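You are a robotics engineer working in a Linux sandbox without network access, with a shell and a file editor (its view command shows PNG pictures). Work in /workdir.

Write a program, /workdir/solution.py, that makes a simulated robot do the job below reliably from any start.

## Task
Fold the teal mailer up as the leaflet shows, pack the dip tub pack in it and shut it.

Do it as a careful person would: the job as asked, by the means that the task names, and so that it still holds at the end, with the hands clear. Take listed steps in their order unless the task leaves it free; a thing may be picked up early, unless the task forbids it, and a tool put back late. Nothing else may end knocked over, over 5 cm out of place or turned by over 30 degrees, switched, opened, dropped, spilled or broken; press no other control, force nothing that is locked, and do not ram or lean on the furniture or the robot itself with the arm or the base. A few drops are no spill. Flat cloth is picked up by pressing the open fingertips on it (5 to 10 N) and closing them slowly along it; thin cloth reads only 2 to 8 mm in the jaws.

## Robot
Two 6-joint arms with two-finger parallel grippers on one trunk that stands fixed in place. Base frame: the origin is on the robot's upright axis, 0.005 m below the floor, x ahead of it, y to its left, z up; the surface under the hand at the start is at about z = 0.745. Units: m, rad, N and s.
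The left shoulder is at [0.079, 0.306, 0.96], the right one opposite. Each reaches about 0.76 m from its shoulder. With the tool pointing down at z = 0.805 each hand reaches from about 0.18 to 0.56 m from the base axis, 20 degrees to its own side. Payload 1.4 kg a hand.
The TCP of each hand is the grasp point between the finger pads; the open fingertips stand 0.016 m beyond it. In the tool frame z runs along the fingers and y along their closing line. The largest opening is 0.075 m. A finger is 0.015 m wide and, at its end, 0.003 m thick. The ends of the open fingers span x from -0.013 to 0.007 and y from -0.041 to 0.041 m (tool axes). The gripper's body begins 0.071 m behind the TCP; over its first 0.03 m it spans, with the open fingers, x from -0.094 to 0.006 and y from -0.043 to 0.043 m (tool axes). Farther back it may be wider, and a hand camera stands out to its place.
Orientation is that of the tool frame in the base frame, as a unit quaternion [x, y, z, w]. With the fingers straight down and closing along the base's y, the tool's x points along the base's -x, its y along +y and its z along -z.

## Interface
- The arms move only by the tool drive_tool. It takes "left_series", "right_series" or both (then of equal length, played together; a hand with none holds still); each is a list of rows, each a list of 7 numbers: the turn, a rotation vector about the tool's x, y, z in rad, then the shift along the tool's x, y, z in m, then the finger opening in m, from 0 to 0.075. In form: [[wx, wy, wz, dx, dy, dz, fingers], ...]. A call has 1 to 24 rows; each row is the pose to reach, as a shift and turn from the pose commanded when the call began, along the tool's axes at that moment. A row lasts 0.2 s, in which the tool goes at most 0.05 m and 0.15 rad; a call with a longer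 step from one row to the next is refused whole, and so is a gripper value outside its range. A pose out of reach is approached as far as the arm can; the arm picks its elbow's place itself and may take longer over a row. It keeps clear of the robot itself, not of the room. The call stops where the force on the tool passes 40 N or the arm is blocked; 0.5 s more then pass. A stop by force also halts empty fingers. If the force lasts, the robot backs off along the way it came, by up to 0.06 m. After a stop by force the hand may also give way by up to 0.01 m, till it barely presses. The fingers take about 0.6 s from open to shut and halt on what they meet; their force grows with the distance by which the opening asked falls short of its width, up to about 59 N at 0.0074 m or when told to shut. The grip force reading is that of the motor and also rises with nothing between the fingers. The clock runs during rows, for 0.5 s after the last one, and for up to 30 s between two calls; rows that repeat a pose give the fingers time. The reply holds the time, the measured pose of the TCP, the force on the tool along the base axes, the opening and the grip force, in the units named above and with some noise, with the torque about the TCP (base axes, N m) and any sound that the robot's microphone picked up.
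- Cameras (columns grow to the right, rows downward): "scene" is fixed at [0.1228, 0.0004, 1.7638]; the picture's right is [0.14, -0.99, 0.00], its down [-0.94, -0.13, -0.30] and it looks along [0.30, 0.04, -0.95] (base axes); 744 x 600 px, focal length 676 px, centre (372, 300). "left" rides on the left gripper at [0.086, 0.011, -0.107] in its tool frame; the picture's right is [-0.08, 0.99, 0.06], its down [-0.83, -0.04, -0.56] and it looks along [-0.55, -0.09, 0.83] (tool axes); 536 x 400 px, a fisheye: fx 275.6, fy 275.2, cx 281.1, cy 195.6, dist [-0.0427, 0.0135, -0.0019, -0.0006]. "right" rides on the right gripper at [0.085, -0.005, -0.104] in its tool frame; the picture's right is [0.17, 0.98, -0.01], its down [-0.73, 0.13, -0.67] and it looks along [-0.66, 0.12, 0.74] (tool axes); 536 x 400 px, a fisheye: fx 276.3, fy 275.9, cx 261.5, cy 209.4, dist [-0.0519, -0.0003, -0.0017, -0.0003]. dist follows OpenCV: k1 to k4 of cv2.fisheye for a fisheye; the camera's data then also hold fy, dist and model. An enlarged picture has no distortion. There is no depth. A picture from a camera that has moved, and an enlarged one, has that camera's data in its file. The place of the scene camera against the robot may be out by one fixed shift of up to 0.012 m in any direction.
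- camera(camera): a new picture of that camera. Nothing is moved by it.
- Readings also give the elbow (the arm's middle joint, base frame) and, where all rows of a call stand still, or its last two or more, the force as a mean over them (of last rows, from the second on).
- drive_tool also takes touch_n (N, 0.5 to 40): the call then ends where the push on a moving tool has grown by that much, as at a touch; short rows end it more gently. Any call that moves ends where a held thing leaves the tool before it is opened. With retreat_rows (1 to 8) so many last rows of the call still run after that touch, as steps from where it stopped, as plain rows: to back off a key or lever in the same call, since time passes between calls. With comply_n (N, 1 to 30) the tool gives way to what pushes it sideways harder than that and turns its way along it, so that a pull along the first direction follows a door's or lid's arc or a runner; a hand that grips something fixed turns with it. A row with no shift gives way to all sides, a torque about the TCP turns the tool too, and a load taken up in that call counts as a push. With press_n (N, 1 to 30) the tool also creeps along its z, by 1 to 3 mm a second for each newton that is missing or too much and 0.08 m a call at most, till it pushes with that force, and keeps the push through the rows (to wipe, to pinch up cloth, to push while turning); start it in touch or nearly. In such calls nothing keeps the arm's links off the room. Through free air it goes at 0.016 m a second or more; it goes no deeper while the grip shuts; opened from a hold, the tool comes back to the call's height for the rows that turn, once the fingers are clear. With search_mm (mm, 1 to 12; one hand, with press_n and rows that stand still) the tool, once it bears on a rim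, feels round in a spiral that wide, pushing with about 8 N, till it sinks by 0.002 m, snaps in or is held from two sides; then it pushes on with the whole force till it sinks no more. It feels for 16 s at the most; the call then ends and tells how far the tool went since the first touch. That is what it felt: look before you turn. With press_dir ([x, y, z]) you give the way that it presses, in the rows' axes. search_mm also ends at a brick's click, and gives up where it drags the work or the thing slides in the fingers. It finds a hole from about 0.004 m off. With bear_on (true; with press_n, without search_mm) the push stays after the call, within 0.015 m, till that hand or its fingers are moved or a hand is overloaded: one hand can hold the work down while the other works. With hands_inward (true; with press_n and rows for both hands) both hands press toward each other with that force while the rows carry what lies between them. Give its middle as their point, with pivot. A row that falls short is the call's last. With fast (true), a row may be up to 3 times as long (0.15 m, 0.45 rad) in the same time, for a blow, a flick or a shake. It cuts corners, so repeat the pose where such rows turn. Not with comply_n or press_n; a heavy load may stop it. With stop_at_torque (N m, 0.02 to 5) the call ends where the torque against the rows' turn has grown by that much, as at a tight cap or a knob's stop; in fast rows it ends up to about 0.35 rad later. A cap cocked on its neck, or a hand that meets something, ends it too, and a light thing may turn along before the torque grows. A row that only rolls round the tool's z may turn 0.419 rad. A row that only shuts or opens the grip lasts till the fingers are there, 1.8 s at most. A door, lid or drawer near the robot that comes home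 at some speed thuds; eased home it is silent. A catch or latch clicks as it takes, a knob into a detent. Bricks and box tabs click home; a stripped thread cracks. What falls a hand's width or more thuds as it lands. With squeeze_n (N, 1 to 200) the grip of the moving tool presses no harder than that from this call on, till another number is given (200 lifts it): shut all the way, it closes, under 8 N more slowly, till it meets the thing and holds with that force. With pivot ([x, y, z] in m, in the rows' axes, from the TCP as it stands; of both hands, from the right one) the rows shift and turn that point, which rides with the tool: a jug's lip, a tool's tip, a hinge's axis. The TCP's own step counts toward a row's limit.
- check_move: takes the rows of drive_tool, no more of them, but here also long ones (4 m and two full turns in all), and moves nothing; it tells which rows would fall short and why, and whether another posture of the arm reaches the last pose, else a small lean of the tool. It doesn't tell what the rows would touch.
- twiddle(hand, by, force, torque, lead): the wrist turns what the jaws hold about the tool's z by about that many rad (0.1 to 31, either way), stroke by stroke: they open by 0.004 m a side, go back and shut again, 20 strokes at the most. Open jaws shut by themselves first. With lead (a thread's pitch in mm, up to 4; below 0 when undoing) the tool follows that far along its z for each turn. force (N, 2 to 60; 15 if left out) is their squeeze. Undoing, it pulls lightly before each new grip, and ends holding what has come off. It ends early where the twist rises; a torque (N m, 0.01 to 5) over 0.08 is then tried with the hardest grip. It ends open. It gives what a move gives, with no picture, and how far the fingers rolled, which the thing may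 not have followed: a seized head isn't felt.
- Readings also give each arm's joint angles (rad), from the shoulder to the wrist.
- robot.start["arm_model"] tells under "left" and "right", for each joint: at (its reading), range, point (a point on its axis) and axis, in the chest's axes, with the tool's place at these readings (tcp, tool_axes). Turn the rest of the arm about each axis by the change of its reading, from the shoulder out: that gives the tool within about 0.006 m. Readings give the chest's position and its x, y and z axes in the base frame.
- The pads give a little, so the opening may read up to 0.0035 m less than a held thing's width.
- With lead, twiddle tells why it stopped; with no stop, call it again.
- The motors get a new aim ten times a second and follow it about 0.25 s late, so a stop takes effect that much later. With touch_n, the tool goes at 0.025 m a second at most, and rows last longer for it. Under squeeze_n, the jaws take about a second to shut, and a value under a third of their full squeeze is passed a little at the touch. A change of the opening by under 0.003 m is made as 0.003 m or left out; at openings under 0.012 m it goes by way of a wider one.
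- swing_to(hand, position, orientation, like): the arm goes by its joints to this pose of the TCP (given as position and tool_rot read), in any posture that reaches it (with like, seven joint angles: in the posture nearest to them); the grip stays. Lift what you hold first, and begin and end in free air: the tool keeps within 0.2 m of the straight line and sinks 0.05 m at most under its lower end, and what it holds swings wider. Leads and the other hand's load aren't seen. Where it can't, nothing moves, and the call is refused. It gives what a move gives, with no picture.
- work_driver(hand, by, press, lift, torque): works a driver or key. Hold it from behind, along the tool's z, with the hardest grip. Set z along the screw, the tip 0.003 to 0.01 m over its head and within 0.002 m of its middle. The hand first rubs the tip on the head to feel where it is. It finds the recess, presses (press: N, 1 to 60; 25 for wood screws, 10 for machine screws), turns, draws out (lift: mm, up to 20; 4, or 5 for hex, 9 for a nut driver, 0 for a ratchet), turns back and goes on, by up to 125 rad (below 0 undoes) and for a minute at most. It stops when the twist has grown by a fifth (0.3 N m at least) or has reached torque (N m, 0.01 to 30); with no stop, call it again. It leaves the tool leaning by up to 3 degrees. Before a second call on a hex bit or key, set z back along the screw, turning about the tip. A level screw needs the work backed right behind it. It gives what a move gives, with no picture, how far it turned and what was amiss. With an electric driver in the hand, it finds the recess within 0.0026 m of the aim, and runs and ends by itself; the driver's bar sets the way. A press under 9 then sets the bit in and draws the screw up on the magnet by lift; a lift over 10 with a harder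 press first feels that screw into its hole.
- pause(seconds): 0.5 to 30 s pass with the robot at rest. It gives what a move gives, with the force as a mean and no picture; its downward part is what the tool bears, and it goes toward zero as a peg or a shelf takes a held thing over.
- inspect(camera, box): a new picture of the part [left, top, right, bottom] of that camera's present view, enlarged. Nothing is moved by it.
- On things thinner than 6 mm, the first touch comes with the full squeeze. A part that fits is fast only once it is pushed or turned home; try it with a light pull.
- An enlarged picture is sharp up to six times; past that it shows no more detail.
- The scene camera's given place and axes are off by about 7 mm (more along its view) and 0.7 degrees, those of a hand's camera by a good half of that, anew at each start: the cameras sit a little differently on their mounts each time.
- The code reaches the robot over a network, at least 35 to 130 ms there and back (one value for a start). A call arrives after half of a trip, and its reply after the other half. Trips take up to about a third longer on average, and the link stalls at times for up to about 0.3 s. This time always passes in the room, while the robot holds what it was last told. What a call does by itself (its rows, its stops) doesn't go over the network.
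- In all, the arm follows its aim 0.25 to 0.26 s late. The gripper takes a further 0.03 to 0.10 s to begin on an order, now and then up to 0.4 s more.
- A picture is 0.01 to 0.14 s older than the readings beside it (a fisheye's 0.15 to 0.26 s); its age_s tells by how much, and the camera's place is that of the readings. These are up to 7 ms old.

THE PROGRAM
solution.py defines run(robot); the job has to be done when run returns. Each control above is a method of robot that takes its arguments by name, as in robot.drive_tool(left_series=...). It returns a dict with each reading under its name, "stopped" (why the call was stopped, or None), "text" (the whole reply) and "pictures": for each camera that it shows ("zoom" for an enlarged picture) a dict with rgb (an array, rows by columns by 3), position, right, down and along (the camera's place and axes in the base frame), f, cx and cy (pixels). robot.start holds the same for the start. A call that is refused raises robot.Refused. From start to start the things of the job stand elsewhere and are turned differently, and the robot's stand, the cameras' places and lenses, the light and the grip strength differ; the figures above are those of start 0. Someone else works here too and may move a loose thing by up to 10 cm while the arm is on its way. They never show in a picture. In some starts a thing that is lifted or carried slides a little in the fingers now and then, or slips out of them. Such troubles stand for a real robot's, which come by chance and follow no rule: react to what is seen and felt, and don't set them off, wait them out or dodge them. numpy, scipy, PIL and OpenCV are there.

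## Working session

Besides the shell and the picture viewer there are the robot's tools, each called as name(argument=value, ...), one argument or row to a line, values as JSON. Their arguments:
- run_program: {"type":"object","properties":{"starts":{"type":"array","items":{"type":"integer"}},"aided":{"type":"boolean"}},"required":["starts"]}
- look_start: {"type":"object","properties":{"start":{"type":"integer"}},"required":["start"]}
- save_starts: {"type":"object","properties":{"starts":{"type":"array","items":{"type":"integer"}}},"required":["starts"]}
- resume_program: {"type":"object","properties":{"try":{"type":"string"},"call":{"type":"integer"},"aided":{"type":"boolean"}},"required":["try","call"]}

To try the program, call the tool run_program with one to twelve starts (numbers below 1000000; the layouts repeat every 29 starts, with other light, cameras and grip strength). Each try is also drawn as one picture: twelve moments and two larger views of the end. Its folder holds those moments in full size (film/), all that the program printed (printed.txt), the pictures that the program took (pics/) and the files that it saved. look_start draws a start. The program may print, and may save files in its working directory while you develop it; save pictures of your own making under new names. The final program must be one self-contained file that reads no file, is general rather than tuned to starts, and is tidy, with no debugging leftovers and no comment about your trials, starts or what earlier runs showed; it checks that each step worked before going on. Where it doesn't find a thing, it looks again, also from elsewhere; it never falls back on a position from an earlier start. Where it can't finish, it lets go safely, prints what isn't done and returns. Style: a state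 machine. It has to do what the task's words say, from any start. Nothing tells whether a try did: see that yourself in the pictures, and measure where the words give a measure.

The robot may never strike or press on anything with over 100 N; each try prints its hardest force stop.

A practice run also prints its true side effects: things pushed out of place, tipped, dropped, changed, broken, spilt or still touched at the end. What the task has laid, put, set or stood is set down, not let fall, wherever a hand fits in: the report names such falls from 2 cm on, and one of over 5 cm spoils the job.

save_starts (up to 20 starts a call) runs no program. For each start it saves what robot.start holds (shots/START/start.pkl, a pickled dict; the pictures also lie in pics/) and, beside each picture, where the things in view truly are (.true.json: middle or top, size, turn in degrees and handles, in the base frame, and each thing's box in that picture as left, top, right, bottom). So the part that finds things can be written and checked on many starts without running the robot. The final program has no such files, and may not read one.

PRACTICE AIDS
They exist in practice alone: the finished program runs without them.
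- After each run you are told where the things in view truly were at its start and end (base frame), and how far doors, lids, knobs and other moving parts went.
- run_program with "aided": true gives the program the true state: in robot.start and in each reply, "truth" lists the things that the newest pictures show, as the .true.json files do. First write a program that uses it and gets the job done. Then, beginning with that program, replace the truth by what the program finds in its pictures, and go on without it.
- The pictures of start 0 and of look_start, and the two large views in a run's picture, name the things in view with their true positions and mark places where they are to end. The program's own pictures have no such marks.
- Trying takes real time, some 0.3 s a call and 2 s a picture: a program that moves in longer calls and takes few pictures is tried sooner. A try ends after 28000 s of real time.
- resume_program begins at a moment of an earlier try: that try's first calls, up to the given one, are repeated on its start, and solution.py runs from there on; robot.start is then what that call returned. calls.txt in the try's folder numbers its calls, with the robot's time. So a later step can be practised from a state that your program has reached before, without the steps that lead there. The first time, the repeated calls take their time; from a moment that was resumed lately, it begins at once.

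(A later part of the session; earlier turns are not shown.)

```bash
cd /workdir && cat src/j_job.py && cat src/e_bench.py
```

```text
class State(Enum):
    """The steps of the job. Each is carried out by the method of its name."""

    TAKE_STOCK = 'find the mailer'
    SURVEY = 'measure the blank'
    FIND_PACK = 'find the pack'
    PARK_PACK = 'move the pack out of the way'
    ALIGN = 'slide the blank into reach'
    FOLD_BACK = 'fold the back wall up'
    FOLD_FRONT = 'fold the front wall up'
    FOLD_EAR = 'fold the {} {} ear in'
    RAISE_STRIP = 'raise the {} side strip'
    ROLL_SIDE = 'roll and lock the {} side wall'
    MAKE_ROOM = 'slide the box away from the pack'
    PUT_PACK_IN = 'put the pack in'
    FOLD_FLAP = 'fold the flap'
    CREASE_WING = 'crease the {} wing'
    FOLD_WING = 'fold the {} wing in'
    SHUT_LID = 'shut the lid'


class Job(BlankSteps, SideSteps, PackSteps, LidSteps):
    """The state machine. A step is a state and its arguments; the next is chosen from how things look after it."""

    TRIES = 4

    def __init__(self, robot):
        super().__init__(robot)
        self.tries = Counter()
        self.lost = True                            # whether things have to be found afresh

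    def wall_step(self):
        """The next step toward standing front and back walls."""
        if max(self.belief[wall] for wall in BOTH_WALLS) >= 45:
            return (State.FOLD_FRONT,) if self.belief['lift'][1] > 30 else None
        if self.pack is None:
            return (State.FIND_PACK,)
        if not self.is_clear(self.pack) or self.handier(self.pack)[0] > 20:
            return (State.PARK_PACK,)
        return (State.FOLD_BACK,) if self.is_aligned(self.tries[(State.ALIGN,)]) else (State.ALIGN,)

    def side_step(self):
        """The next step toward locked side walls."""
        open_sides = [side for side in ('right', 'left') if side not in self.locked]
        for side in [side for side in open_sides if not self.is_curled(side)]:
            for wall in BOTH_WALLS:
                if self.belief[f'{side} {wall} ear'] < 78:
                    return State.FOLD_EAR, side, wall
            if self.belief[f'{side} outer'] < 14:
                return State.RAISE_STRIP, side
        return (State.ROLL_SIDE, open_sides[-1]) if open_sides else None

    def pack_step(self):
        """The next step toward a packed box. Work on the lid begins only once the pack has been seen inside."""
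        if self.belief['lid'] > 25 or self.belief['flap'] >= 35:
            return None
        if self.pack is None or any(self.holds.values()):
            return (State.FIND_PACK,)
        if self.is_packed():
            return None
        return (State.MAKE_ROOM,) if self.room_lacking() > 0 else (State.PUT_PACK_IN,)

    def lid_step(self):
        """The next step toward a shut lid."""
        lid, flap = self.belief['lid'], self.belief['flap']
        if lid > 25:
            return None if lid > 85 and flap > 75 else (State.SHUT_LID,)
        if flap < 35:
            return (State.FOLD_FLAP,)
        for side in ('right', 'left'):
            wing = self.belief[f'{side} wing']
            if wing < 84:
                return (State.FOLD_WING if wing > 18 else State.CREASE_WING), side
        return (State.SHUT_LID,)

    def next_step(self):
        if self.lost:
            return (State.TAKE_STOCK,)
        if not self.surveyed:
            return (State.SURVEY,)
        return self.wall_step() or self.side_step() or self.pack_step() or self.lid_step()

    def release(self):
        """Set down what is carried, let go and take both hands away."""
        if self.way_back:
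            (side, goals), self.way_back = self.way_back, None
            self.attempt(self.hands.move, side, *goals, step=12)
        for side in sorted(SIDES, key=lambda side: bool(self.holds[side])):
            away = self.hands.arms[side].pose()[0] - self.box().origin
            if self.surveyed and (self.holds[side] or away[2] < 80 or np.linalg.norm(away) < 280):
                self.attempt(self.let_go, side)
                self.attempt(self.stand_by, side)
            self.attempt(self.hands.park, side)

    def likely_shapes(self):
        """The ways (hinges, their angles, the floor's pitch) in which the mailer may lie once it is let go."""
        back = self.belief['back']
        if self.belief['flap'] >= 35:
            return [(('lid', 'flap'), angles, 0) for angles in self.LID_AND_FLAP]
        if self.locked or not self.surveyed:
            return []
        if max(back, self.belief['front']) >= 45:
            return [('back', back, 0), ('back', back, back)]
        return [('back', angle, pitch) for angle, pitch in ((0, 0), (35, 0), (40, 40), (70, 0), (75, 75))]

    def take_stock(self):
        """Find the mailer and the pack afresh."""
        self.release()
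        self.look_around(self.likely_shapes())
        self.lost = False
        del self.tries[(State.TAKE_STOCK,)]

    def attempt(self, action, *arguments, **options):
        try:
            action(*arguments, **options)
        except (Trouble, self.robot.Refused) as trouble:
            print(f'{action.__name__}: {trouble}')
            self.lost = True

    def carry_out(self, step):
        state, *arguments = step
        self.tries[step] += 1
        self.attempt(getattr(self, state.name.lower()), *arguments)

    def run(self):
        while (step := self.next_step()) and self.tries[step] < self.TRIES:
            self.carry_out(step)
        self.release()
        if step:
            state, *arguments = step
            print(f'Not done: {state.value.format(*arguments)}, and all that follows. The mailer is not shut.')
        else:
            print('The mailer is folded, packed and shut.')


def run(robot):
    Job(robot).run()


BALL = vec(0, 0, -5)                                # the middle of the shut fingers' end
BOTH_WALLS = ('front', 'back')
RESTS = [vec(swing, 0.1, 1.75, 1.25, 1.4, 0) for swing in (-0.7, -1.2, -1.8)]


class Bench:
    """The hands and eyes at the table, with the moves that many steps share."""

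    def __init__(self, robot):
        self.robot, self.hands = robot, Hands(robot)
        self.eyes = Eyes(robot, self.hands)
        self.holds = dict.fromkeys(SIDES)           # what each hand holds or bears on
        self.way_back = None                        # the hand that carries something, and goals that set it down
        self.pack = None                            # the pack's place (x, y, yaw), if it is known
        self.leaflet = None                         # the leaflet's outline on the table
        self.blank_x = self.box_x = None            # how far ahead the flat blank and the box are worked on
        self.locked = set()                         # the sides whose tabs have clicked home
        self.surveyed = False

    @property
    def belief(self):
        return self.eyes.belief

    def box(self, side='right'):
        return Mailer(self.belief.values).frame(side)

    def place(self, x, y, yaw, side='right'):
        """The frame that the mailer's floor would have at that place on the table."""
        return Frame([x, y, self.belief['table'] + 1.5], rot_z(yaw) * (SIGN[side], 1, 1))

    def where(self):
        """The place (x, y, yaw) of the floor's middle, were the floor flat on the table."""
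        place = self.belief['place']
        return place - rot_z(place[2])[:, 1] * self.belief['size'][1]

    def hand(self, side):
        """The floor's frame as seen from that side, a way to move that hand, and the mailer's size."""
        return self.box(side), partial(self.hands.move, side), *self.belief['size']

    def off_leaflet(self, point):
        return -cv2.pointPolygonTest(self.leaflet, point[:2], True)

    def require(self, condition, complaint):
        if not condition:
            raise Trouble(complaint)

    def aside(self, side):
        """A point beside the mailer where the hand has room to turn."""
        x, y, _ = self.where()
        return self.place(max(x, 320), min(y, 120), -90, side).world([self.belief['size'][0] + 160, -30, 130])

    def turn_for(self, side, goal):
        """Bring the hand, beside the mailer, into the posture for a goal."""
        self.free(side)
        self.hands.move(side, goal._replace(point=self.aside(side), at=np.zeros(3), force=np.zeros(3), firm=LOOSE),
                        by_joints=True)

    def pinch(self, side, thing, widths=(1, 4.5), squeeze=200):
        self.hands.move(side, Goal(gap=0), Goal(), Goal(), squeeze_n=squeeze)
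        self.holds[side] = thing
        self.check_grip(side, widths)

    def check_grip(self, side, widths=(1, 4.5)):
        self.require(widths[0] < self.hands.arms[side].gap < widths[1], f'the {side} hand has no {self.holds[side]}')

    def let_go(self, side, spread=30, back=70):
        """Take the force off, open the jaws if they hold something, and back off."""
        arm, go = self.hands.arms[side], partial(self.hands.move, side)
        point, axes = self.hands.settle(side), arm.pose()[1]
        grips = arm.gap > arm.goal.gap + 1
        point, self.holds[side] = point + 15 * UP * (not grips), None
        gap = min(75, arm.gap + spread * grips)
        go(Goal(), Goal(gap=gap), Goal(point, axes), Goal(point - back * axes[:, 2], axes))

    def free(self, side):
        if self.holds[side]:
            self.let_go(side)
            self.stand_by(side)

    def stand_by(self, side):
        self.hands.move(side, Goal(self.aside(side), at=np.zeros(3), firm=LOOSE))

    def view_from(self, side, x, y):
        """A picture that the hand takes from high above that place."""
        self.hands.move(side, self.place(x, y, -90, side)([0, 0, 260], aim(0, 80), 75), by_joints=True)
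        self.hands.wait(0.5)
        return self.eyes.view(side)

    def clear_view(self):
        """Rest both arms where they hide least from the scene camera."""
        rests = {side: min(RESTS, key=partial(self.eyes.hidden_by, side)) for side in SIDES}
        self.hands.go({side: [Goal(*arm.pose(rests[side]), at=np.zeros(3), firm=EXACT)]
                       for side, arm in self.hands.arms.items()}, by_joints=True)

    def look_around(self, shapes=()):
        """Find the mailer with the scene camera or else with those of the hands, and note where the pack is."""
        self.clear_view()
        self.eyes.overview = self.eyes.view('scene')
        found = self.eyes.find(self.eyes.overview, shapes)
        for side, y in (('left', 200), ('right', -100)):
            if not found:
                found = self.eyes.find(self.view_from(side, 400, y), shapes)
                self.clear_view()
        self.require(found, 'the mailer is not to be seen')
        self.pack = self.eyes.pack(self.eyes.overview)

    def centre(self, side, y=0):
        """Slide the box, which that hand holds, back to the work place if it has strayed."""
        target = vec(self.box_x, y, -90)
        if np.any(np.abs(self.where() - target) > (12, 15, 3.5)):
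            box, (tip, axes) = self.box(), self.hands.arms[side].pose()
            self.hands.move(side, self.place(*target)(box.local(tip), box.axes.T @ axes, firm=EXACT), step=8)
            self.belief.put(self.place(*target), 4, 2)

    def bear_down(self, side, press=5):
        self.hands.settle(side)
        self.hands.move(side, Goal(axes=self.hands.arms[side].pose()[1], force=-press * UP, firm=EXACT), squeeze_n=200)

    def hold_front(self, side, press=12, u=35, z=24, lean=20):
        """Take the front wall from above, stand it upright and press it on the table."""
        def grip(angle, out=0, gap=None, force=0):
            R = rot_x(90 - angle)
            point = vec(u, -w, 0) + R @ (z * UP - out * down(lean)[:, 2])
            return self.box(side)(point, R @ down(lean), gap, -force * UP, firm=EXACT)

        if self.holds[side] != 'front wall':
            _, go, a, w, H = self.hand(side)
            self.free(OTHER[side])
            self.turn_for(side, grip(80, gap=34))
            self.eyes.look()
            angle = self.belief['front']
            go(grip(angle, H + 10))
            go(grip(angle), step=15)
            self.pinch(side, 'front wall')
            self.centre(side)
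            go(grip(angle, force=press / 2), grip(90, force=press))
            self.belief.fold('front', 89.5, self.belief.slop['front'])

    def hold_side(self, side):
        """Take a finished side wall from above."""
        def grip(z):
            return self.box(side)([a - RIM / 2, 0, z], rot_x(35) @ aim(0, 90), 35, firm=IN_PLANE)

        if self.holds[side] != 'side wall':
            _, go, a, w, H = self.hand(side)
            self.turn_for(side, grip(H))
            self.eyes.look()
            go(grip(H + 25))
            go(grip(25), step=10)
            self.pinch(side, 'side wall', (7, 12))
            self.centre(side)
            self.bear_down(side)

    def awkwardness(self, side, goal):
        """How many degrees the arm falls short of a goal's orientation; large if it misses the point."""
        arm = self.hands.arms[side]
        q, unmet = arm.solve(goal)
        return np.degrees(np.linalg.norm(log_rot(goal.axes.T @ arm.pose(q)[1]))) + 20 * max(0, unmet - 3)
```

```bash
cd /workdir && cat src/a_base.py && cat src/b_arm.py
```

```text
"""Fold a roll-end mailer from its flat blank, pack the dip tub pack in it and shut it.

Job is the state machine. After each step it measures the mailer by laying a hinged model of it (Mailer) on the
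teal edges in the pictures (Belief), and picks the next state from the angles that the panels have kept; a fold
that has sprung back is thus made again. The same fit calibrates the cameras and the soft arms (Arm, Hands).

Lengths are in millimetres and forces in newtons; joint angles are in radians, all other angles in degrees.
The mailer's floor measures 2a by 2w and its walls are H high. In its frames x (or u) runs outward to one side,
y (or v) from the front wall to the lid and z up. A side strip is the outer wall, rim and inner wall of one side.
"""
import re
from collections import Counter
from copy import copy, deepcopy
from enum import Enum
from functools import lru_cache, partial
from typing import NamedTuple

import cv2
import numpy as np
from scipy.optimize import least_squares
from scipy.spatial.transform import Rotation

SIDES = ('left', 'right')
OTHER = {'left': 'right', 'right': 'left'}
SIGN = {'left': -1, 'right': 1}
UP = np.array([0.0, 0.0, 1.0])


def parts(side, *names):
    return [f'{side} {name}' for name in names]


def vec(*values):
    return np.array(values, float)


def unit(v):
    return np.asarray(v, float) / (np.linalg.norm(v) + 1e-12)


def dots(a, b):
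    """Dot products, row by row."""
    return np.sum(a * b, axis=-1)


def skew(a):
    return np.array([[0, -a[2], a[1]], [a[2], 0, -a[0]], [-a[1], a[0], 0]])


def exp_rot(v):
    """The matrix of a rotation vector."""
    angle = np.linalg.norm(v) + 1e-12
    K = skew(np.asarray(v) / angle)
    return np.eye(3) + np.sin(angle) * K + (1 - np.cos(angle)) * K @ K


def log_rot(R):
    """The rotation vector of a matrix."""
    return Rotation.from_matrix(R).as_rotvec()


def rot_x(degrees):
    return exp_rot([np.radians(degrees), 0, 0])


def rot_y(degrees):
    return exp_rot([0, np.radians(degrees), 0])


def rot_z(degrees):
    return exp_rot([0, 0, np.radians(degrees)])


def tool_axes(z, x):
    """A tool that points along z and has its camera toward x."""
    z = unit(z)
    x = unit(np.asarray(x, float) - z * np.dot(x, z))
    return np.column_stack([x, np.cross(z, x), z])


def aim(heading, dip, roll=0):
    """A tool that points inward (-x), turned toward +y by heading and down by dip; roll lifts its camera."""
    level = tool_axes([-1, 0, 0], [0, -1, 0])
    return rot_z(-heading) @ rot_y(-dip) @ rot_x(-roll) @ level


def down(lean):
    """A tool that points down and closes along y. It leans outward (+x), where its camera is."""
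    return tool_axes(rot_y(lean) @ -UP, [1, 0, 0])


def finger(axes, toward, gap):
    """The tip, in tool axes, of the finger that stands toward a direction."""
    return vec(0, gap / 2 * np.sign(axes[:, 1] @ toward), 0)

MOST_ROWS = 24
USUAL_TABLE = 741                                   # a first guess; the pictures tell the height
TIP = vec(0, 0, 16)                                 # the fingertips from the TCP; all other tool points count from them

# How the six moving joints give: per radian of trail, at rest, and unread under the weight at the hand's centre.
STIFFNESS = vec(80, 80, 80, 10, 10, 10) * 1000
DROOP = vec(0, -2.5, -2.5, 0, -1, -1.5) / 1000
SAG = vec(0, 1.5, 1, 8, 8, 8) * 9e-6
HAND_CENTRE = vec(-35, 0, -116)

# The hand's corners and the wrist's joints keep their distance from the table, the robot's shelf and the shoulder.
HULL = vec([-94, 20, -60], [-94, -20, -60], [88, 0, -124], [-94, 45, -116], [-94, -45, -116],
           [6, 45, -87], [6, -45, -87], [6, 45, -116], [6, -45, -116], [-44, 0, -186])
CARRIED_BY = np.vstack([np.ones((len(HULL), 6)), np.tri(6, k=-1)[3:]])
OVER_TABLE = vec(12, 12, 40, 12, 12, 12, 12, 12, 12, 47, 47, 47, 47)
SHELF_EDGE = vec(148, 0, 832)
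OFF_BODY = vec(*[49] * 9, *[66] * 4, *[80] * 10)

EASY_BEND = (0.8, 1.3, 0.8, 1.57, 0)                # the posture from which others are sought
STRETCH = vec(0, 0.007, -0.014, 0.007, 0, 0)        # a change of posture that leads away from the body
EXACT, IN_PLANE, LOOSE = vec(600, 600, 600), vec(600, 10, 600), vec(10, 10, 10)


class Goal(NamedTuple):
    """What a hand is to do next. What is left out stays as it was, except that the force ends."""

    point: np.ndarray = None
    axes: np.ndarray = None
    gap: float = None                               # between the fingers
    force: np.ndarray = np.zeros(3)                 # that the fingertips are to exert
    at: np.ndarray = None                           # the tool's point that goes to the point
    firm: np.ndarray = None                         # how much the turn about each tool axis matters


class Trouble(Exception):
    """A step did not go as planned."""


class Frame:
    """A place to describe motions from. Its axes may be mirrored, so that one description serves both hands."""

    def __init__(self, origin, axes):
        self.origin, self.axes = np.array(origin, float), np.array(axes, float)

    def world(self, point):
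        return self.origin + np.asarray(point, float) @ self.axes.T

    def local(self, point):
        return (point - self.origin) @ self.axes

    def __call__(self, point=None, axes=None, gap=None, force=(0, 0, 0), at=None, firm=None):
        """The goal that is given so in this frame."""
        if axes is not None:
            axes = tool_axes(self.axes @ axes[:, 2], self.axes @ axes[:, 0])
        if point is not None:
            point = self.world(point)
            at = np.zeros(3) if at is None else at * vec(1, np.sign(np.linalg.det(self.axes)), 1)
        return Goal(point, axes, gap, self.axes @ force, at, firm)


class Arm:
    """One arm's kinematics, with the give and friction of its joints. Its third joint never moves."""

    def __init__(self, start, side):
        model, self.side = start['arm_model'][side], side
        chest, turn = vec(*start['chest position']) * 1000, np.array(start['chest axes']).T
        joints = {key: np.delete(model[key], 2, 0) for key in ('at', 'range', 'point', 'axis')}
        self.zero = joints['at']
        self.low, self.high = joints['range'].T
        self.low[1] = max(self.low[1], -0.25)
        self.points = joints['point'] * 1000 @ turn.T + chest
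        self.axes = np.array([unit(turn @ axis) for axis in joints['axis']])
        self.tool = Rotation.from_matrix(turn @ np.array(model['tool_axes']).T).as_matrix()
        self.tip = turn @ model['tcp'] * 1000 + chest + self.tool @ TIP
        self.offset, self.base, self.table, self.caution = np.zeros(6), self.displaced(), USUAL_TABLE, 0

    def displaced(self, error=np.zeros(6)):
        """The base frame as it moves along with an arm whose shoulder is shifted and turned by that error."""
        R = exp_rot(error[3:])
        return Frame(self.points[0] + error[:3] - R @ self.points[0], R)

    def chain(self, q, base=None):
        """The fingertips' place, the tool's axes, and each joint's point and axis."""
        base = base or self.base
        R, shift, points, axes = base.axes, base.origin, np.zeros((6, 3)), np.zeros((6, 3))
        for i in range(6):
            points[i], axes[i] = R @ self.points[i] + shift, R @ self.axes[i]
            R = R @ exp_rot(self.axes[i] * (q[i] - self.zero[i]))
            shift = points[i] - R @ self.points[i]
        return R @ self.tip + shift, R @ self.tool, points, axes

    def sag(self, q):
        """How far the hand's weight bends the joints beyond their readings."""
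        tip, R, points, axes = self.chain(q)
        return -SAG * np.cross(axes, tip + R @ HAND_CENTRE - points)[:, 2]

    def true(self, q):
        return q + self.offset + self.sag(q)

    def pose(self, q=None):
        return self.chain(self.true(self.q) if q is None else q)[:2]

    def recalibrate(self, offset, base, table):
        """Take over new errors of the joints and the shoulder, leaving the hand where it is."""
        self.offset, self.base, self.table = offset, self.displaced(base), table
        tip, R = self.pose(self.true(self.row[0]))
        self.goal = self.goal._replace(point=tip + R @ self.goal.at, axes=R)

    def levers(self, q):
        """How each joint moves the fingertips."""
        tip, _, points, axes = self.chain(q)
        return np.cross(axes, tip - points)

    def read(self, reply):
        self.q = np.delete(reply[self.side + '_joint angles'], 2)
        self.gap = reply[self.side + '_grip_width'] * 1000

    def restart(self, command, gap):
        """Go on from where the arm is, with its motors aiming at that posture and gap."""
        self.command, self.way = command, np.sign(command - self.q)
        self.goal = Goal(*self.pose(), gap, np.zeros(3), np.zeros(3), LOOSE)
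        self.row = self.q, gap, np.zeros(3)

    def misfit(self, q, goal):
        """How far a posture is from the goal, and how deep in the table, the robot's shelf and the joints' ends."""
        tip, R, points, axes = self.chain(q)
        point = tip + R @ goal.at
        hull = np.vstack([tip + HULL @ R.T, points[3:]])
        moves = np.cross(axes, hull[:, None] - points) * CARRIED_BY[..., None]
        low = np.minimum(hull[:, 2] - self.table - OVER_TABLE, 0)
        aimed = self.base.local(hull) + (np.cross(axes, tip - points) @ goal.force / STIFFNESS - self.offset) @ moves
        away = np.vstack([np.maximum(aimed - SHELF_EDGE, 0) * [1, 0, 1], aimed[:len(HULL)] - self.points[1]])
        distance = np.linalg.norm(away, axis=1) + 1e-9
        near = np.minimum(distance - OFF_BODY - self.caution, 0)
        past = q - np.clip(q, self.low + self.offset + 0.09, self.high + self.offset - 0.09)
        errors = np.r_[3 * (point - goal.point), goal.firm * log_rot(goal.axes.T @ R), low, near, 300 * past]
        half = goal.axes @ exp_rot(errors[3:6] / goal.firm / 2)
        parting = np.einsum('ijk,ik->ij', np.vstack([moves, moves[:len(HULL)]]), away / distance[:, None])
        slopes = np.vstack([3 * np.cross(axes, point - points).T, goal.firm[:, None] * (axes @ half).T,
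                            moves[..., 2] * (low < 0)[:, None], parting * (near < 0)[:, None],
                            np.diag(300 * (past != 0))])
        return errors, slopes

    def solve(self, goal, q=None):
        """The true joint angles, sought from q on, that meet a goal best, and what they leave unmet (mm)."""
        if q is None:
            x, y, _ = goal.point - 120 * goal.axes[:, 2] - self.points[0]
            q = vec(np.arctan2(y * SIGN[self.side], x), *EASY_BEND)
        errors, slopes = self.misfit(q, goal)
        damping = 30.0
        for _ in range(150):
            step = -np.linalg.solve(slopes.T @ slopes + damping * np.eye(6), slopes.T @ errors)
            if np.abs(step).max() < 1e-4:
                break
            trial = q + step * min(1, 0.3 / np.abs(step).max())
            e, s = self.misfit(trial, goal)
            trial = trial - np.linalg.solve(s.T @ s + 3000 * np.eye(6), s.T @ e)
            e, s = self.misfit(trial, goal)
            if e @ e < errors @ errors:
                q, errors, slopes, damping = trial, e, s, damping / 3
            else:
                damping = damping * 5 + 30
        return q, np.linalg.norm(errors * np.r_[np.ones(3), 0.35 * (goal.firm > 100), np.full(len(errors) - 6, 0.4)])

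    def slack(self, q):
        """How far each joint trails its command before friction lets it move."""
        return vec(5, 11 + 16 * max(0, np.sin(q[1])), 12, 12, 13, 10) / 1000

    def reached(self):
        """Where the tool's point has got to that was sent to the goal."""
        tip, R = self.pose()
        return tip + R @ self.goal.at

    def lag(self):
        return self.goal.point - self.reached()

    def force_for(self, shift):
        """The force under which the arm gives by that shift."""
        levers = self.levers(self.q)
        return np.linalg.solve(levers.T / STIFFNESS @ levers + np.eye(3) / 2, shift)

    def plan(self, goals, step, by_joints=False):
        """Rows of (joint readings, gap, force) through the goals, and the last goal as it will be met."""
        last, q, rows = self.goal, self.true(self.q), []
        for goal in goals:
            if goal.axes is not None and goal.firm is None:
                goal = goal._replace(firm=LOOSE)
            goal = Goal(*[old if new is None else new for old, new in zip(last, goal)])
            begin = q
            end, unmet = self.solve(goal, None if by_joints else q)
            if unmet > 16:
                raise Trouble(f'the {self.side} hand cannot reach {goal.point.round()}')
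            goal = goal._replace(axes=self.pose(end)[1])
            turn = log_rot(last.axes.T @ goal.axes)
            swing = np.abs(end - begin)
            count = max(1, np.linalg.norm(goal.point - last.point) / step, np.linalg.norm(turn) / 0.1,
                        np.linalg.norm(goal.force - last.force) / 2.5, abs(goal.gap - last.gap) / 20,
                        by_joints * max(swing[:3].sum() / 0.07, swing.sum() / 0.13))
            for t in np.linspace(0, 1, int(np.ceil(count)) + 1)[1:]:
                between = Goal(*[a + (b - a) * t for a, b in zip(last, goal)])
                between = between._replace(axes=last.axes @ exp_rot(turn * t), firm=np.minimum(last.firm, goal.firm))
                direct = begin + (end - begin) * t + np.sin(np.pi * t) * self.caution * STRETCH
                q = direct if by_joints or t == 1 else self.solve(between, q)[0]
                rows.append((2 * q - self.true(q), between.gap, between.force))
            last = goal
        return rows, last

    def commands(self, rows, q):
        """Joint commands that lead the soft, sticking joints along the rows, in steps that the robot accepts."""
        last, way, commands = self.command, self.way, []
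        for row in rows:
            wanted, gap, force = row
            change = wanted - q
            moves = (np.abs(change) > 0.002) | (change * way > 0)
            way, q = np.where(moves, np.sign(change), way), np.where(moves, wanted, q)
            command = wanted + DROOP + way * self.slack(q) + self.levers(wanted) @ force / STIFFNESS
            command = np.clip(command, self.low + 0.01, self.high - 0.01)
            (p0, R0), (p1, R1) = self.pose(last), self.pose(command)
            count = int(max(np.linalg.norm(p1 - p0) / 45, np.linalg.norm(log_rot(R0.T @ R1)) / 0.14)) + 1
            commands += [(last + (command - last) * (i + 1) / count, gap, way, row) for i in range(count)]
            last = command
        return commands

    def series(self, commands):
        """The commands as rows for drive_tool."""
        p0, R0 = self.pose(self.command)
        rows, turn = [], np.zeros(3)
        for q, gap, *_ in commands:
            p, R = self.pose(q)
            shift, shortest = R0.T @ (p - R @ TIP - p0) + TIP, log_rot(R0.T @ R)
            turn = shortest - 2 * np.pi * unit(shortest) * (np.linalg.norm(shortest - turn) > np.pi)
            rows.append(np.r_[turn, shift / 1000, np.clip(gap, 0, 75) / 1000].tolist())
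        return rows


def row_count(commands):
    """The rows that the hands' commands take, with one more to come to rest."""
    return max(map(len, commands.values())) + 1


class Hands:
    """Moves both arms and listens for the clicks of tabs."""

    def __init__(self, robot):
        self.robot, self.clicks = robot, 0
        self.arms = {side: Arm(robot.start, side) for side in SIDES}
        self.take(robot.start)
        for arm in self.arms.values():
            arm.restart(arm.q, arm.gap)

    def take(self, reply):
        self.reply = reply
        self.clicks += reply.get('heard', '').count('click')
        for arm in self.arms.values():
            arm.read(reply)

    def series(self, commands, numbers):
        return {side + '_series': self.arms[side].series([rows[min(i, len(rows) - 1)] for i in numbers])
                for side, rows in commands.items()}

    def go(self, goals, step=30, by_joints=False, **options):
        """Move one hand or both through their goals, step mm a row, wider of the robot's body where that is needed."""
        for caution in (0, 8, 16, 28):
            commands, ends = {}, {}
            for side, path in goals.items():
                arm = self.arms[side]
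                arm.caution = caution
                rows, ends[side] = arm.plan(path, step, by_joints)
                commands[side] = arm.commands(rows, arm.q)
            count = row_count(commands)
            samples = np.linspace(0, count - 1, min(count, MOST_ROWS)).round().astype(int)
            if 'short' not in self.robot.check_move(**self.series(commands, samples))['text']:
                self.drive(commands, options)
                for side, goal in ends.items():
                    self.arms[side].goal = goal
                return
        raise Trouble('the robot is in its own way')

    def drive(self, commands, options):
        """Play the commands. Card that slides out of the jaws ends a call but not the move; steps check grips."""
        count = row_count(commands)
        while count:
            self.take(self.robot.drive_tool(**self.series(commands, range(min(count, MOST_ROWS))), **options))
            stop = self.reply['stopped'] or re.search('out of reach.*|$', self.reply['text'])[0]
            done = int(re.search(r'row (\d+)|$', stop)[1] or MOST_ROWS)
            count = max(0, count - done)
            for side, rows in commands.items():
                arm = self.arms[side]
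                arm.command, _, arm.way, arm.row = rows[:done][-1]
                commands[side] = rows[done:] or rows[-1:]
            if 'left the tool' in stop:
                for side, arm in self.arms.items():
                    arm.command = arm.q
                    commands[side] = arm.commands([row for *_, row in commands.get(side, [[arm.row]])], arm.row[0])
                count = row_count(commands)
            elif stop:
                for arm in self.arms.values():
                    arm.restart(arm.q, arm.row[1])
                raise Trouble('a move was ' + stop)

    def move(self, side, *goals, **options):
        self.go({side: goals}, **options)

    def follow(self, side, goals, limit, **options):
        """Go through the goals one by one, adding up to limit newtons where the hand lags behind."""
        arm, extra = self.arms[side], np.zeros(3)
        for goal in goals:
            for _ in range(3):
                self.move(side, goal._replace(force=goal.force + extra), **options)
                lag = arm.lag()
                extra += 0.7 * arm.force_for(lag)
                extra *= limit / max(limit, np.linalg.norm(extra))
                if np.linalg.norm(lag) < 5:
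                    break

    def settle(self, side):
        """Accept the place where the hand has come to rest as its goal."""
        arm = self.arms[side]
        arm.goal = arm.goal._replace(point=arm.reached())
        return arm.goal.point

    def wait(self, seconds):
        self.take(self.robot.pause(seconds=seconds))

    def park(self, side):
        """Swing the arm out of the way, whatever posture it is in."""
        arm = self.arms[side]
        position, R = vec(200, -500 * SIGN[side], 980), tool_axes(-UP, [-0.6, SIGN[side], 0])
        self.take(self.robot.swing_to(hand=side, position=(position / 1000).tolist(),
                                      orientation=Rotation.from_matrix(R).as_quat().tolist()))
        arm.restart(arm.solve(arm.base(position, R, at=-TIP, firm=EXACT), arm.q)[0], arm.row[1])
```

```bash
cd /workdir && cat dev/x2.py; cat src/h_pack.py; cat src/i_lid.py
```

```text
def show(tag):
    g=lambda h:D.truth.get(LONG[h],{}).get('now',0)
    print(tag,' '.join(f'{g(h):.1f}' for h in ['lid',*parts(s,'outer','rim','inner')]),J.hands.clicks,fmt(J.box(s).local(J.hands.arms[s].reached()),1)+fmt(J.hands.reply[s+'_force']))
a,w,H=J.belief['size']
def on(side,z,force=0): return J.box(side)([a-RIM,-20,z],rot_x(10)@down(0),0,-force*UP,firm=EXACT)
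for s in SIDES:
  J.turn_for(s,on(s,H))
  J.hands.go({s:[on(s,H+25)]}); J.eyes.look()
  J.hands.go({s:[on(s,H+8),on(s,H+2,1)]},step=4); show('touch')
  J.hands.settle(s)
  for f in (4,8,12,16,20,24,28,4):
    J.hands.go({s:[Goal(force=-f*UP)]}); show(f'F{f}')
  J.hands.go({s:[Goal(),on(s,H+40)]}); show('off')
  J.stand_by(s)
J.hands.wait(30)
J.hold_side(s); show('pinch'); J.free(s); show('free')
raise Halt('done')


class PackSteps(Bench):
    """Handling the dip tub pack, which the right hand takes across its middle."""

    HALF_SIZE = vec(68, 24)
    GRIP = vec(0, 0, 16)
    GRIP_WIDTHS = (34, 54)

    def pack_corners(self, place, margin=0):
        corners = vec((1, 1), (1, -1), (-1, 1), (-1, -1)) * (self.HALF_SIZE + margin)
        return place[:2] + corners @ rot_z(place[2])[:2, :2].T

    def is_clear(self, place, margin=0):
        """Whether the pack, at that place, leaves the hands and the mailer room."""
        corners = self.pack_corners(place, margin)
        return corners[:, 0].min() > max(self.box_x, self.blank_x) + 95 and corners[:, 1].max() < -190

    def grasp(self, place, up=0, firm=IN_PLANE):
        lean = np.interp(np.linalg.norm(place[:2] - self.hands.arms['right'].points[0, :2]), (470, 560), (20, 35))
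        return self.place(*place)(self.GRIP + up * UP, down(lean), firm=firm)

    def handier(self, place, firm=IN_PLANE):
        """How awkward the grasp at a place is, and the place turned the way round that suits the hand."""
        turned = [place + (0, 0, turn) for turn in (0, 180)]
        costs = [self.awkwardness('right', self.grasp(p, firm=firm)) + 3 * np.sin(np.radians(p[2])) for p in turned]
        return min(costs), turned[np.argmin(costs)]

    def find_pack(self):
        """Look for the pack from above, then with the right hand's camera from several places."""
        for side in SIDES:
            self.free(side)
        self.look_around()
        for x, y in ((300, -350), (420, -300), (420, -150)):
            if self.pack is None:
                self.pack = self.eyes.pack(self.view_from('right', x, y))
        self.require(self.pack is not None, 'the pack is not to be seen')

    def sight_pack(self, place, heights, firm):
        """The pack's place as the right hand sees it from the first of these heights that shows it whole."""
        for up in heights:
            self.hands.move('right', self.grasp(place, up, firm), step=12)
            seen = self.eyes.pack(self.eyes.view('right'))
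            if seen is not None:
                self.require(np.linalg.norm(seen[:2] - place[:2]) < 28, 'the pack has been moved')
                return vec(*seen[:2], place[2] + (seen[2] - place[2] + 90) % 180 - 90)
        raise Trouble('the pack is not where it was')

    def take_pack(self, firm):
        """Grasp the pack; returns the tool's axes in its frame."""
        go = partial(self.hands.move, 'right')
        place, self.pack = self.handier(self.pack, firm)[1], None
        go(self.grasp(place, 90, firm)._replace(gap=75), by_joints=True)
        place = self.sight_pack(place, (85, 60, 120), firm)
        go(self.grasp(place, 70, firm), step=12)
        place = self.sight_pack(place, (38, 60, 85, 120), firm)
        go(self.grasp(place, 33, firm), self.grasp(place, 0, firm), step=12)
        self.require(self.hands.arms['right'].lag()[2] > -10, 'the fingers stand on the pack')
        self.pinch('right', 'pack', self.GRIP_WIDTHS, squeeze=12)
        self.way_back = 'right', [self.grasp(place, 15, firm), self.grasp(place, 0, firm)]
        return self.place(*place).axes.T @ self.hands.arms['right'].goal.axes

    def set_pack_down(self, goal):
        self.hands.move('right', goal._replace(force=-1.5 * UP), step=10)
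        self.holds['right'] = self.way_back = None
        gap = self.hands.arms['right'].gap + 16
        self.hands.move('right', Goal(gap=gap), Goal(), Goal(goal.point + 75 * UP, firm=LOOSE))

    def park_pack(self):
        """Set the pack down where it is out of the way and easy to take."""
        spots = [vec(self.box_x + x, y, yaw) for x in range(130, 250, 10) for y in (-235, -255, -275)
                 for yaw in range(-180, -89, 15)]
        spot = min((spot for spot in spots if self.is_clear(spot, 8)), key=lambda spot: (
            self.awkwardness('right', self.grasp(spot)) + spot[0] / 30 - spot[1] / 10
            + sum(max(0, 45 - self.off_leaflet(corner)) for corner in self.pack_corners(spot))))
        self.take_pack(vec(90, 10, 600))
        self.hands.move('right', Goal(self.hands.arms['right'].goal.point + 15 * UP, force=UP))
        self.hands.move('right', self.grasp(spot, 15)._replace(force=UP), step=20)
        self.check_grip('right', self.GRIP_WIDTHS)
        self.set_pack_down(self.grasp(spot))
        self.look_around()

    def is_packed(self):
        """Whether the pack lies within the walls."""
        box = self.box()
        corners = (self.pack_corners(self.pack, -8) - box.origin[:2]) @ box.axes[:2, :2]
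        return np.all(np.abs(corners) < self.belief['size'][:2])

    def room_lacking(self):
        """How far the box would have to move left for the hand to reach the pack past it."""
        return self.pack_corners(self.pack)[:, 1].max() + 175 - self.where()[1]

    def make_room(self):
        y = self.where()[1] + self.room_lacking() + 30
        self.hold_side('left')
        self.centre('left', y)
        self.find_pack()

    def put_pack_in(self):
        _, go, a, w, H = self.hand('right')
        axes = self.take_pack(IN_PLANE)

        def carry(u, v, z, tilt=0):
            """The tilt keeps the wrist off the upright lid."""
            return self.box()(self.GRIP + (u, v, z), rot_x(tilt) @ axes, force=UP, firm=EXACT)

        lift = Goal(self.hands.arms['right'].goal.point + 15 * UP, force=UP)
        go(lift, carry(a + 150, w, 15), carry(a + 120, -15, 15), step=20)
        self.eyes.look()
        self.check_grip('right', self.GRIP_WIDTHS)
        self.way_back[1][:0] = carry(a + 120, -15, H + 14), carry(a + 150, w, 15)
        go(carry(a + 90, -15, H + 17, 9), carry(20, -5, H + 17, 9), carry(-2, 3, H + 13, 9), step=20)
        self.check_grip('right', self.GRIP_WIDTHS)
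        self.set_pack_down(carry(-2, 4, 6, 8))
        go(self.box()([a + 30, -40, 120]))
        self.stand_by('right')
        self.look_around()


class LidSteps(Bench):
    """The flap, the wings and shutting the lid."""

    LID_AND_FLAP = ((91, 88), (78, 95), (65, 100), (54, 50), (35, 65), (10, 65))     # how they can come to rest

    def fold_flap(self):
        """Pinch the flap from above and twist it toward the front."""
        _, go, a, w, H = self.hand('left')

        def grip(lid, flap, radius=16, gap=0, force=0, u=a - 31):
            R = rot_x(self.belief['back'] - 90 + lid)
            point = vec(u, w, H) + R @ ((2 * w - 3) * UP + radius * rot_x(flap) @ UP)
            return self.box('left')(point, R @ rot_x(flap) @ down(30), gap, R @ (0, force, 0), firm=IN_PLANE)

        self.hold_front('right', 8, a - 35, H - 16, 35)
        self.turn_for('left', grip(0, 0, gap=50))
        self.eyes.look()
        lid, flap = self.belief['lid'], self.belief['flap']
        go(grip(lid, flap, 25, 50, u=a + 130)._replace(firm=LOOSE), grip(lid, flap, 22, 50, u=a + 15))
        go(grip(lid, flap, gap=50), step=12)
        self.pinch('left', 'flap')
        go(*[grip(lid, flap, force=1) for lid, flap in ((0, 20), (-5, 50), (-10, 75), (-15, 100))], step=8)
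        self.hands.wait(6)
        go(grip(-5, 65), step=12)
        go(grip(-3, 60, gap=35), grip(-3, 60, 50, 35, u=a + 50))
        self.holds['left'] = None
        self.stand_by('left')
        self.belief.fold('flap', 56, 6)
        self.eyes.look()

    def crease_wing(self, side):
        """Pinch a wing and twist it through the stiff first part of its fold."""
        def grip(angle, radius=26, gap=0):
            point = vec(a - 10.7, w, H + 58) + rot_z(-angle) @ (radius, 0, 0)
            return self.box(side)(point, aim(angle, 38, -90), gap, firm=EXACT)

        _, go, a, w, H = self.hand(side)
        self.hold_front(OTHER[side], 14)
        self.turn_for(side, grip(0, gap=40))
        go(grip(0, H + 50, 40)._replace(firm=LOOSE))
        self.eyes.look()
        angle = self.belief[f'{side} wing']
        go(grip(angle, H + 5, 40), grip(angle, gap=40), step=15)
        self.pinch(side, 'wing')
        go(grip(30), grip(45), grip(58), step=6)
        self.hands.wait(3)
        go(grip(35), grip(32, gap=30), grip(32, H + 10, 30), step=12)
        self.holds[side] = None
        self.belief.fold(f'{side} wing', 30, 6)
        self.eyes.look()

    def fold_wing(self, side):
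        """Push a wing in with one finger of the open jaws, then close them on it and the lid."""
        _, go, a, w, H = self.hand(side)

        def jaws(u, v, gap=50, force=(0, 0, 0)):
            return self.box(side)([a - 10.7 + u, w + v, H + 44], aim(0, 20, -90), gap, force, vec(0, gap / 2, 0), EXACT)

        def sweep(angle, force):
            R = rot_z(-angle)
            return jaws(*(R @ (28, 3, 0))[:2], force=R @ (0, -force, 0))

        self.hold_front(OTHER[side], 14)
        self.turn_for(side, sweep(0, 0))
        go(jaws(H + 50, 15)._replace(firm=LOOSE))
        self.eyes.look()
        go(jaws(H + 10, 15), jaws(26, 15))
        go(sweep(30, 0), step=8)
        self.hands.follow(side, [sweep(angle, 2) for angle in (55, 80, 100)], 2, step=8)
        go(sweep(115, 1), jaws(-20, -20, 46, (-1.2, 0, 0)), step=8)
        go(*[jaws(*stage, (-1, 0, 0)) for stage in ((-21, -20, 25), (-23, -16, 19), (-25, -11, 13))], step=5)
        self.hands.wait(8)
        self.require(self.hands.arms[side].gap < 20, f'the {side} wing stands across the jaws')
        go(jaws(-23, -17, 20), jaws(-20, -22, 27), jaws(-12, -26, 34), jaws(10, -27, 34), step=2)
        go(jaws(60, -28))
        self.stand_by(side)
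        self.eyes.look(4, f'{side} wing', (97, 50))

    def back_up(self, side):
        """Lay the closed fingers high against the back wall, so that the box can neither slide nor tip away."""
        def behind(u, v):
            return self.box(side)([u, w + v, H - 15], aim(-8, 30), 0, at=BALL, firm=EXACT)

        _, go, a, w, H = self.hand(side)
        self.turn_for(side, behind(0, 0))
        go(behind(a + 40, 28)._replace(firm=LOOSE))
        self.eyes.look()
        go(behind(a, 26), behind(30, 20), step=15)
        go(behind(22, 9), step=5)
        self.holds[side] = 'back wall'

    def push_braced(self, side, goal):
        """Go to a goal while the hand behind the box takes up the push."""
        push = max(0, goal.force @ self.box().axes[:, 1])
        self.hands.go({side: [goal], OTHER[side]: [self.box()(force=(0, -0.9 * push, 0))]}, step=8)

    def astride(self, side, lid, flap, gap=55, force=0, up=0, u=-12):
        """The goal with one fingertip on the flap and the other finger behind the lid, both at these angles."""
        box, _, a, w, H = self.hand(side)
        point = vec(u, w, H) + rot_x(lid) @ ((2 * w - 3 + up) * UP + rot_x(flap) @ (0, 1.5, 29))
        axes, push = rot_x(np.clip(lid - 25, 0, 48)) @ down(20), force * rot_x(lid) @ (0, -0.2, -1)
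        return box(point, axes, gap, push, finger(down(20), (0, -1, 0), gap), IN_PLANE)

    def bend_flap(self, side, goal, extra):
        """Go to a goal astride the flap, pushing harder toward the lid's hinge while the flap holds the finger off.
        Returns the extra push and by how much the finger is still held off."""
        box, _, a, w, H = self.hand(side)

        def to_hinge(point):
            return (vec(0, w, H) - box.local(point)) * (0, 1, 1)

        for _ in range(3):
            self.push_braced(side, goal._replace(force=goal.force + extra * box.axes @ unit(to_hinge(goal.point))))
            off = np.linalg.norm(to_hinge(self.hands.arms[side].reached())) - np.linalg.norm(to_hinge(goal.point))
            extra = np.clip(extra + 0.3 * (off - 1.5), 0, 3)
            if off < 3:
                break
        return extra, off

    def tuck_flap(self, side):
        """Hold flap and lid in the V of the open jaws and swing them down till the flap is behind the front wall."""
        _, go, a, w, H = self.hand(side)
        arm, astride = self.hands.arms[side], partial(self.astride, side)
        lid, flap = self.belief['lid'], self.belief['flap']
        go(astride(lid, flap, up=30, u=a + 130)._replace(firm=LOOSE), astride(lid, flap, up=30))
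        self.eyes.look()
        lid, flap = self.belief['lid'], self.belief['flap']
        go(astride(lid, flap, up=20), astride(lid, flap, up=5), step=8)
        for stage in ((lid, flap + 6, 55, 1), (4 + 0.85 * lid, 90, 55, 3), (12 + 0.65 * lid, 108, 48, 4)):
            self.push_braced(side, astride(*stage))
            self.require(np.linalg.norm(arm.lag()) < 22, 'the lid does not swing down')
        extra = 0
        for stage in ((16 + 0.55 * lid, 112, 34, 4), (26 + 0.35 * lid, 114, 34, 3), (36 + 0.15 * lid, 114, 34, 2.7)):
            extra, off = self.bend_flap(side, astride(*stage), extra)
        self.belief.fold(('lid', 'flap'), (36 + 0.15 * lid, 112), 7)
        self.eyes.look()
        self.require(self.belief['flap'] > 92, 'the flap has slipped out of the jaws')
        extra, off = self.bend_flap(side, astride(46, 114, 31, 2.5), extra)
        self.require(off < 7, 'the flap does not bend far enough')
        for angle in (54, 62):
            extra, off = self.bend_flap(side, astride(angle, 114, 31, 2.5), extra)
        for stage in ((70, 114, 31, 2.5), (75, 110, 31, 2), (80, 106, 31, 1.5)):
            self.push_braced(side, astride(*stage))
            over_wall = self.box(side).local(arm.reached())[2] - H
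            if over_wall < max(H - 50, 6):
                break
        self.require(over_wall < H - 39, 'the flap does not go in')

    def press_lid(self, side):
        """Press the lid home with the rear finger, for long enough to set its crease."""
        box, go, a, w, H = self.hand(side)

        def press(lid, lean, gap=42, force=0):
            point, axes = vec(-12, w, H) + rot_x(lid) @ (0, 2, 2 * w - 27), rot_x(lean) @ down(20)
            return box(point, axes, gap, -force * UP, finger(down(20), (0, 1, 0), gap), IN_PLANE)

        self.push_braced(side, press(73, 30, 33, 1))
        go(press(74, 10, 36, 1), press(76, 0, force=1), step=8)
        go(press(80, -4, force=1.5), press(90, -4, force=2), press(90, -4, force=7), step=5)
        self.hands.wait(10)
        go(press(90, -4), press(70, 0), box([0, -w, H + 100]), step=10)
        self.stand_by(side)

    def shut_lid(self):
        """Shut the lid with one hand while the other, on the side away from the leaflet, backs the box up."""
        side = min(SIDES, key=lambda side: self.off_leaflet(self.box(side).world([200, 200, 0])))
        self.free(OTHER[side])
        self.turn_for(side, self.astride(side, 0, 60, 40))
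        self.back_up(OTHER[side])
        self.tuck_flap(side)
        self.press_lid(side)
        self.free(OTHER[side])
        self.eyes.look(10, ('lid', 'flap'), self.LID_AND_FLAP)
```

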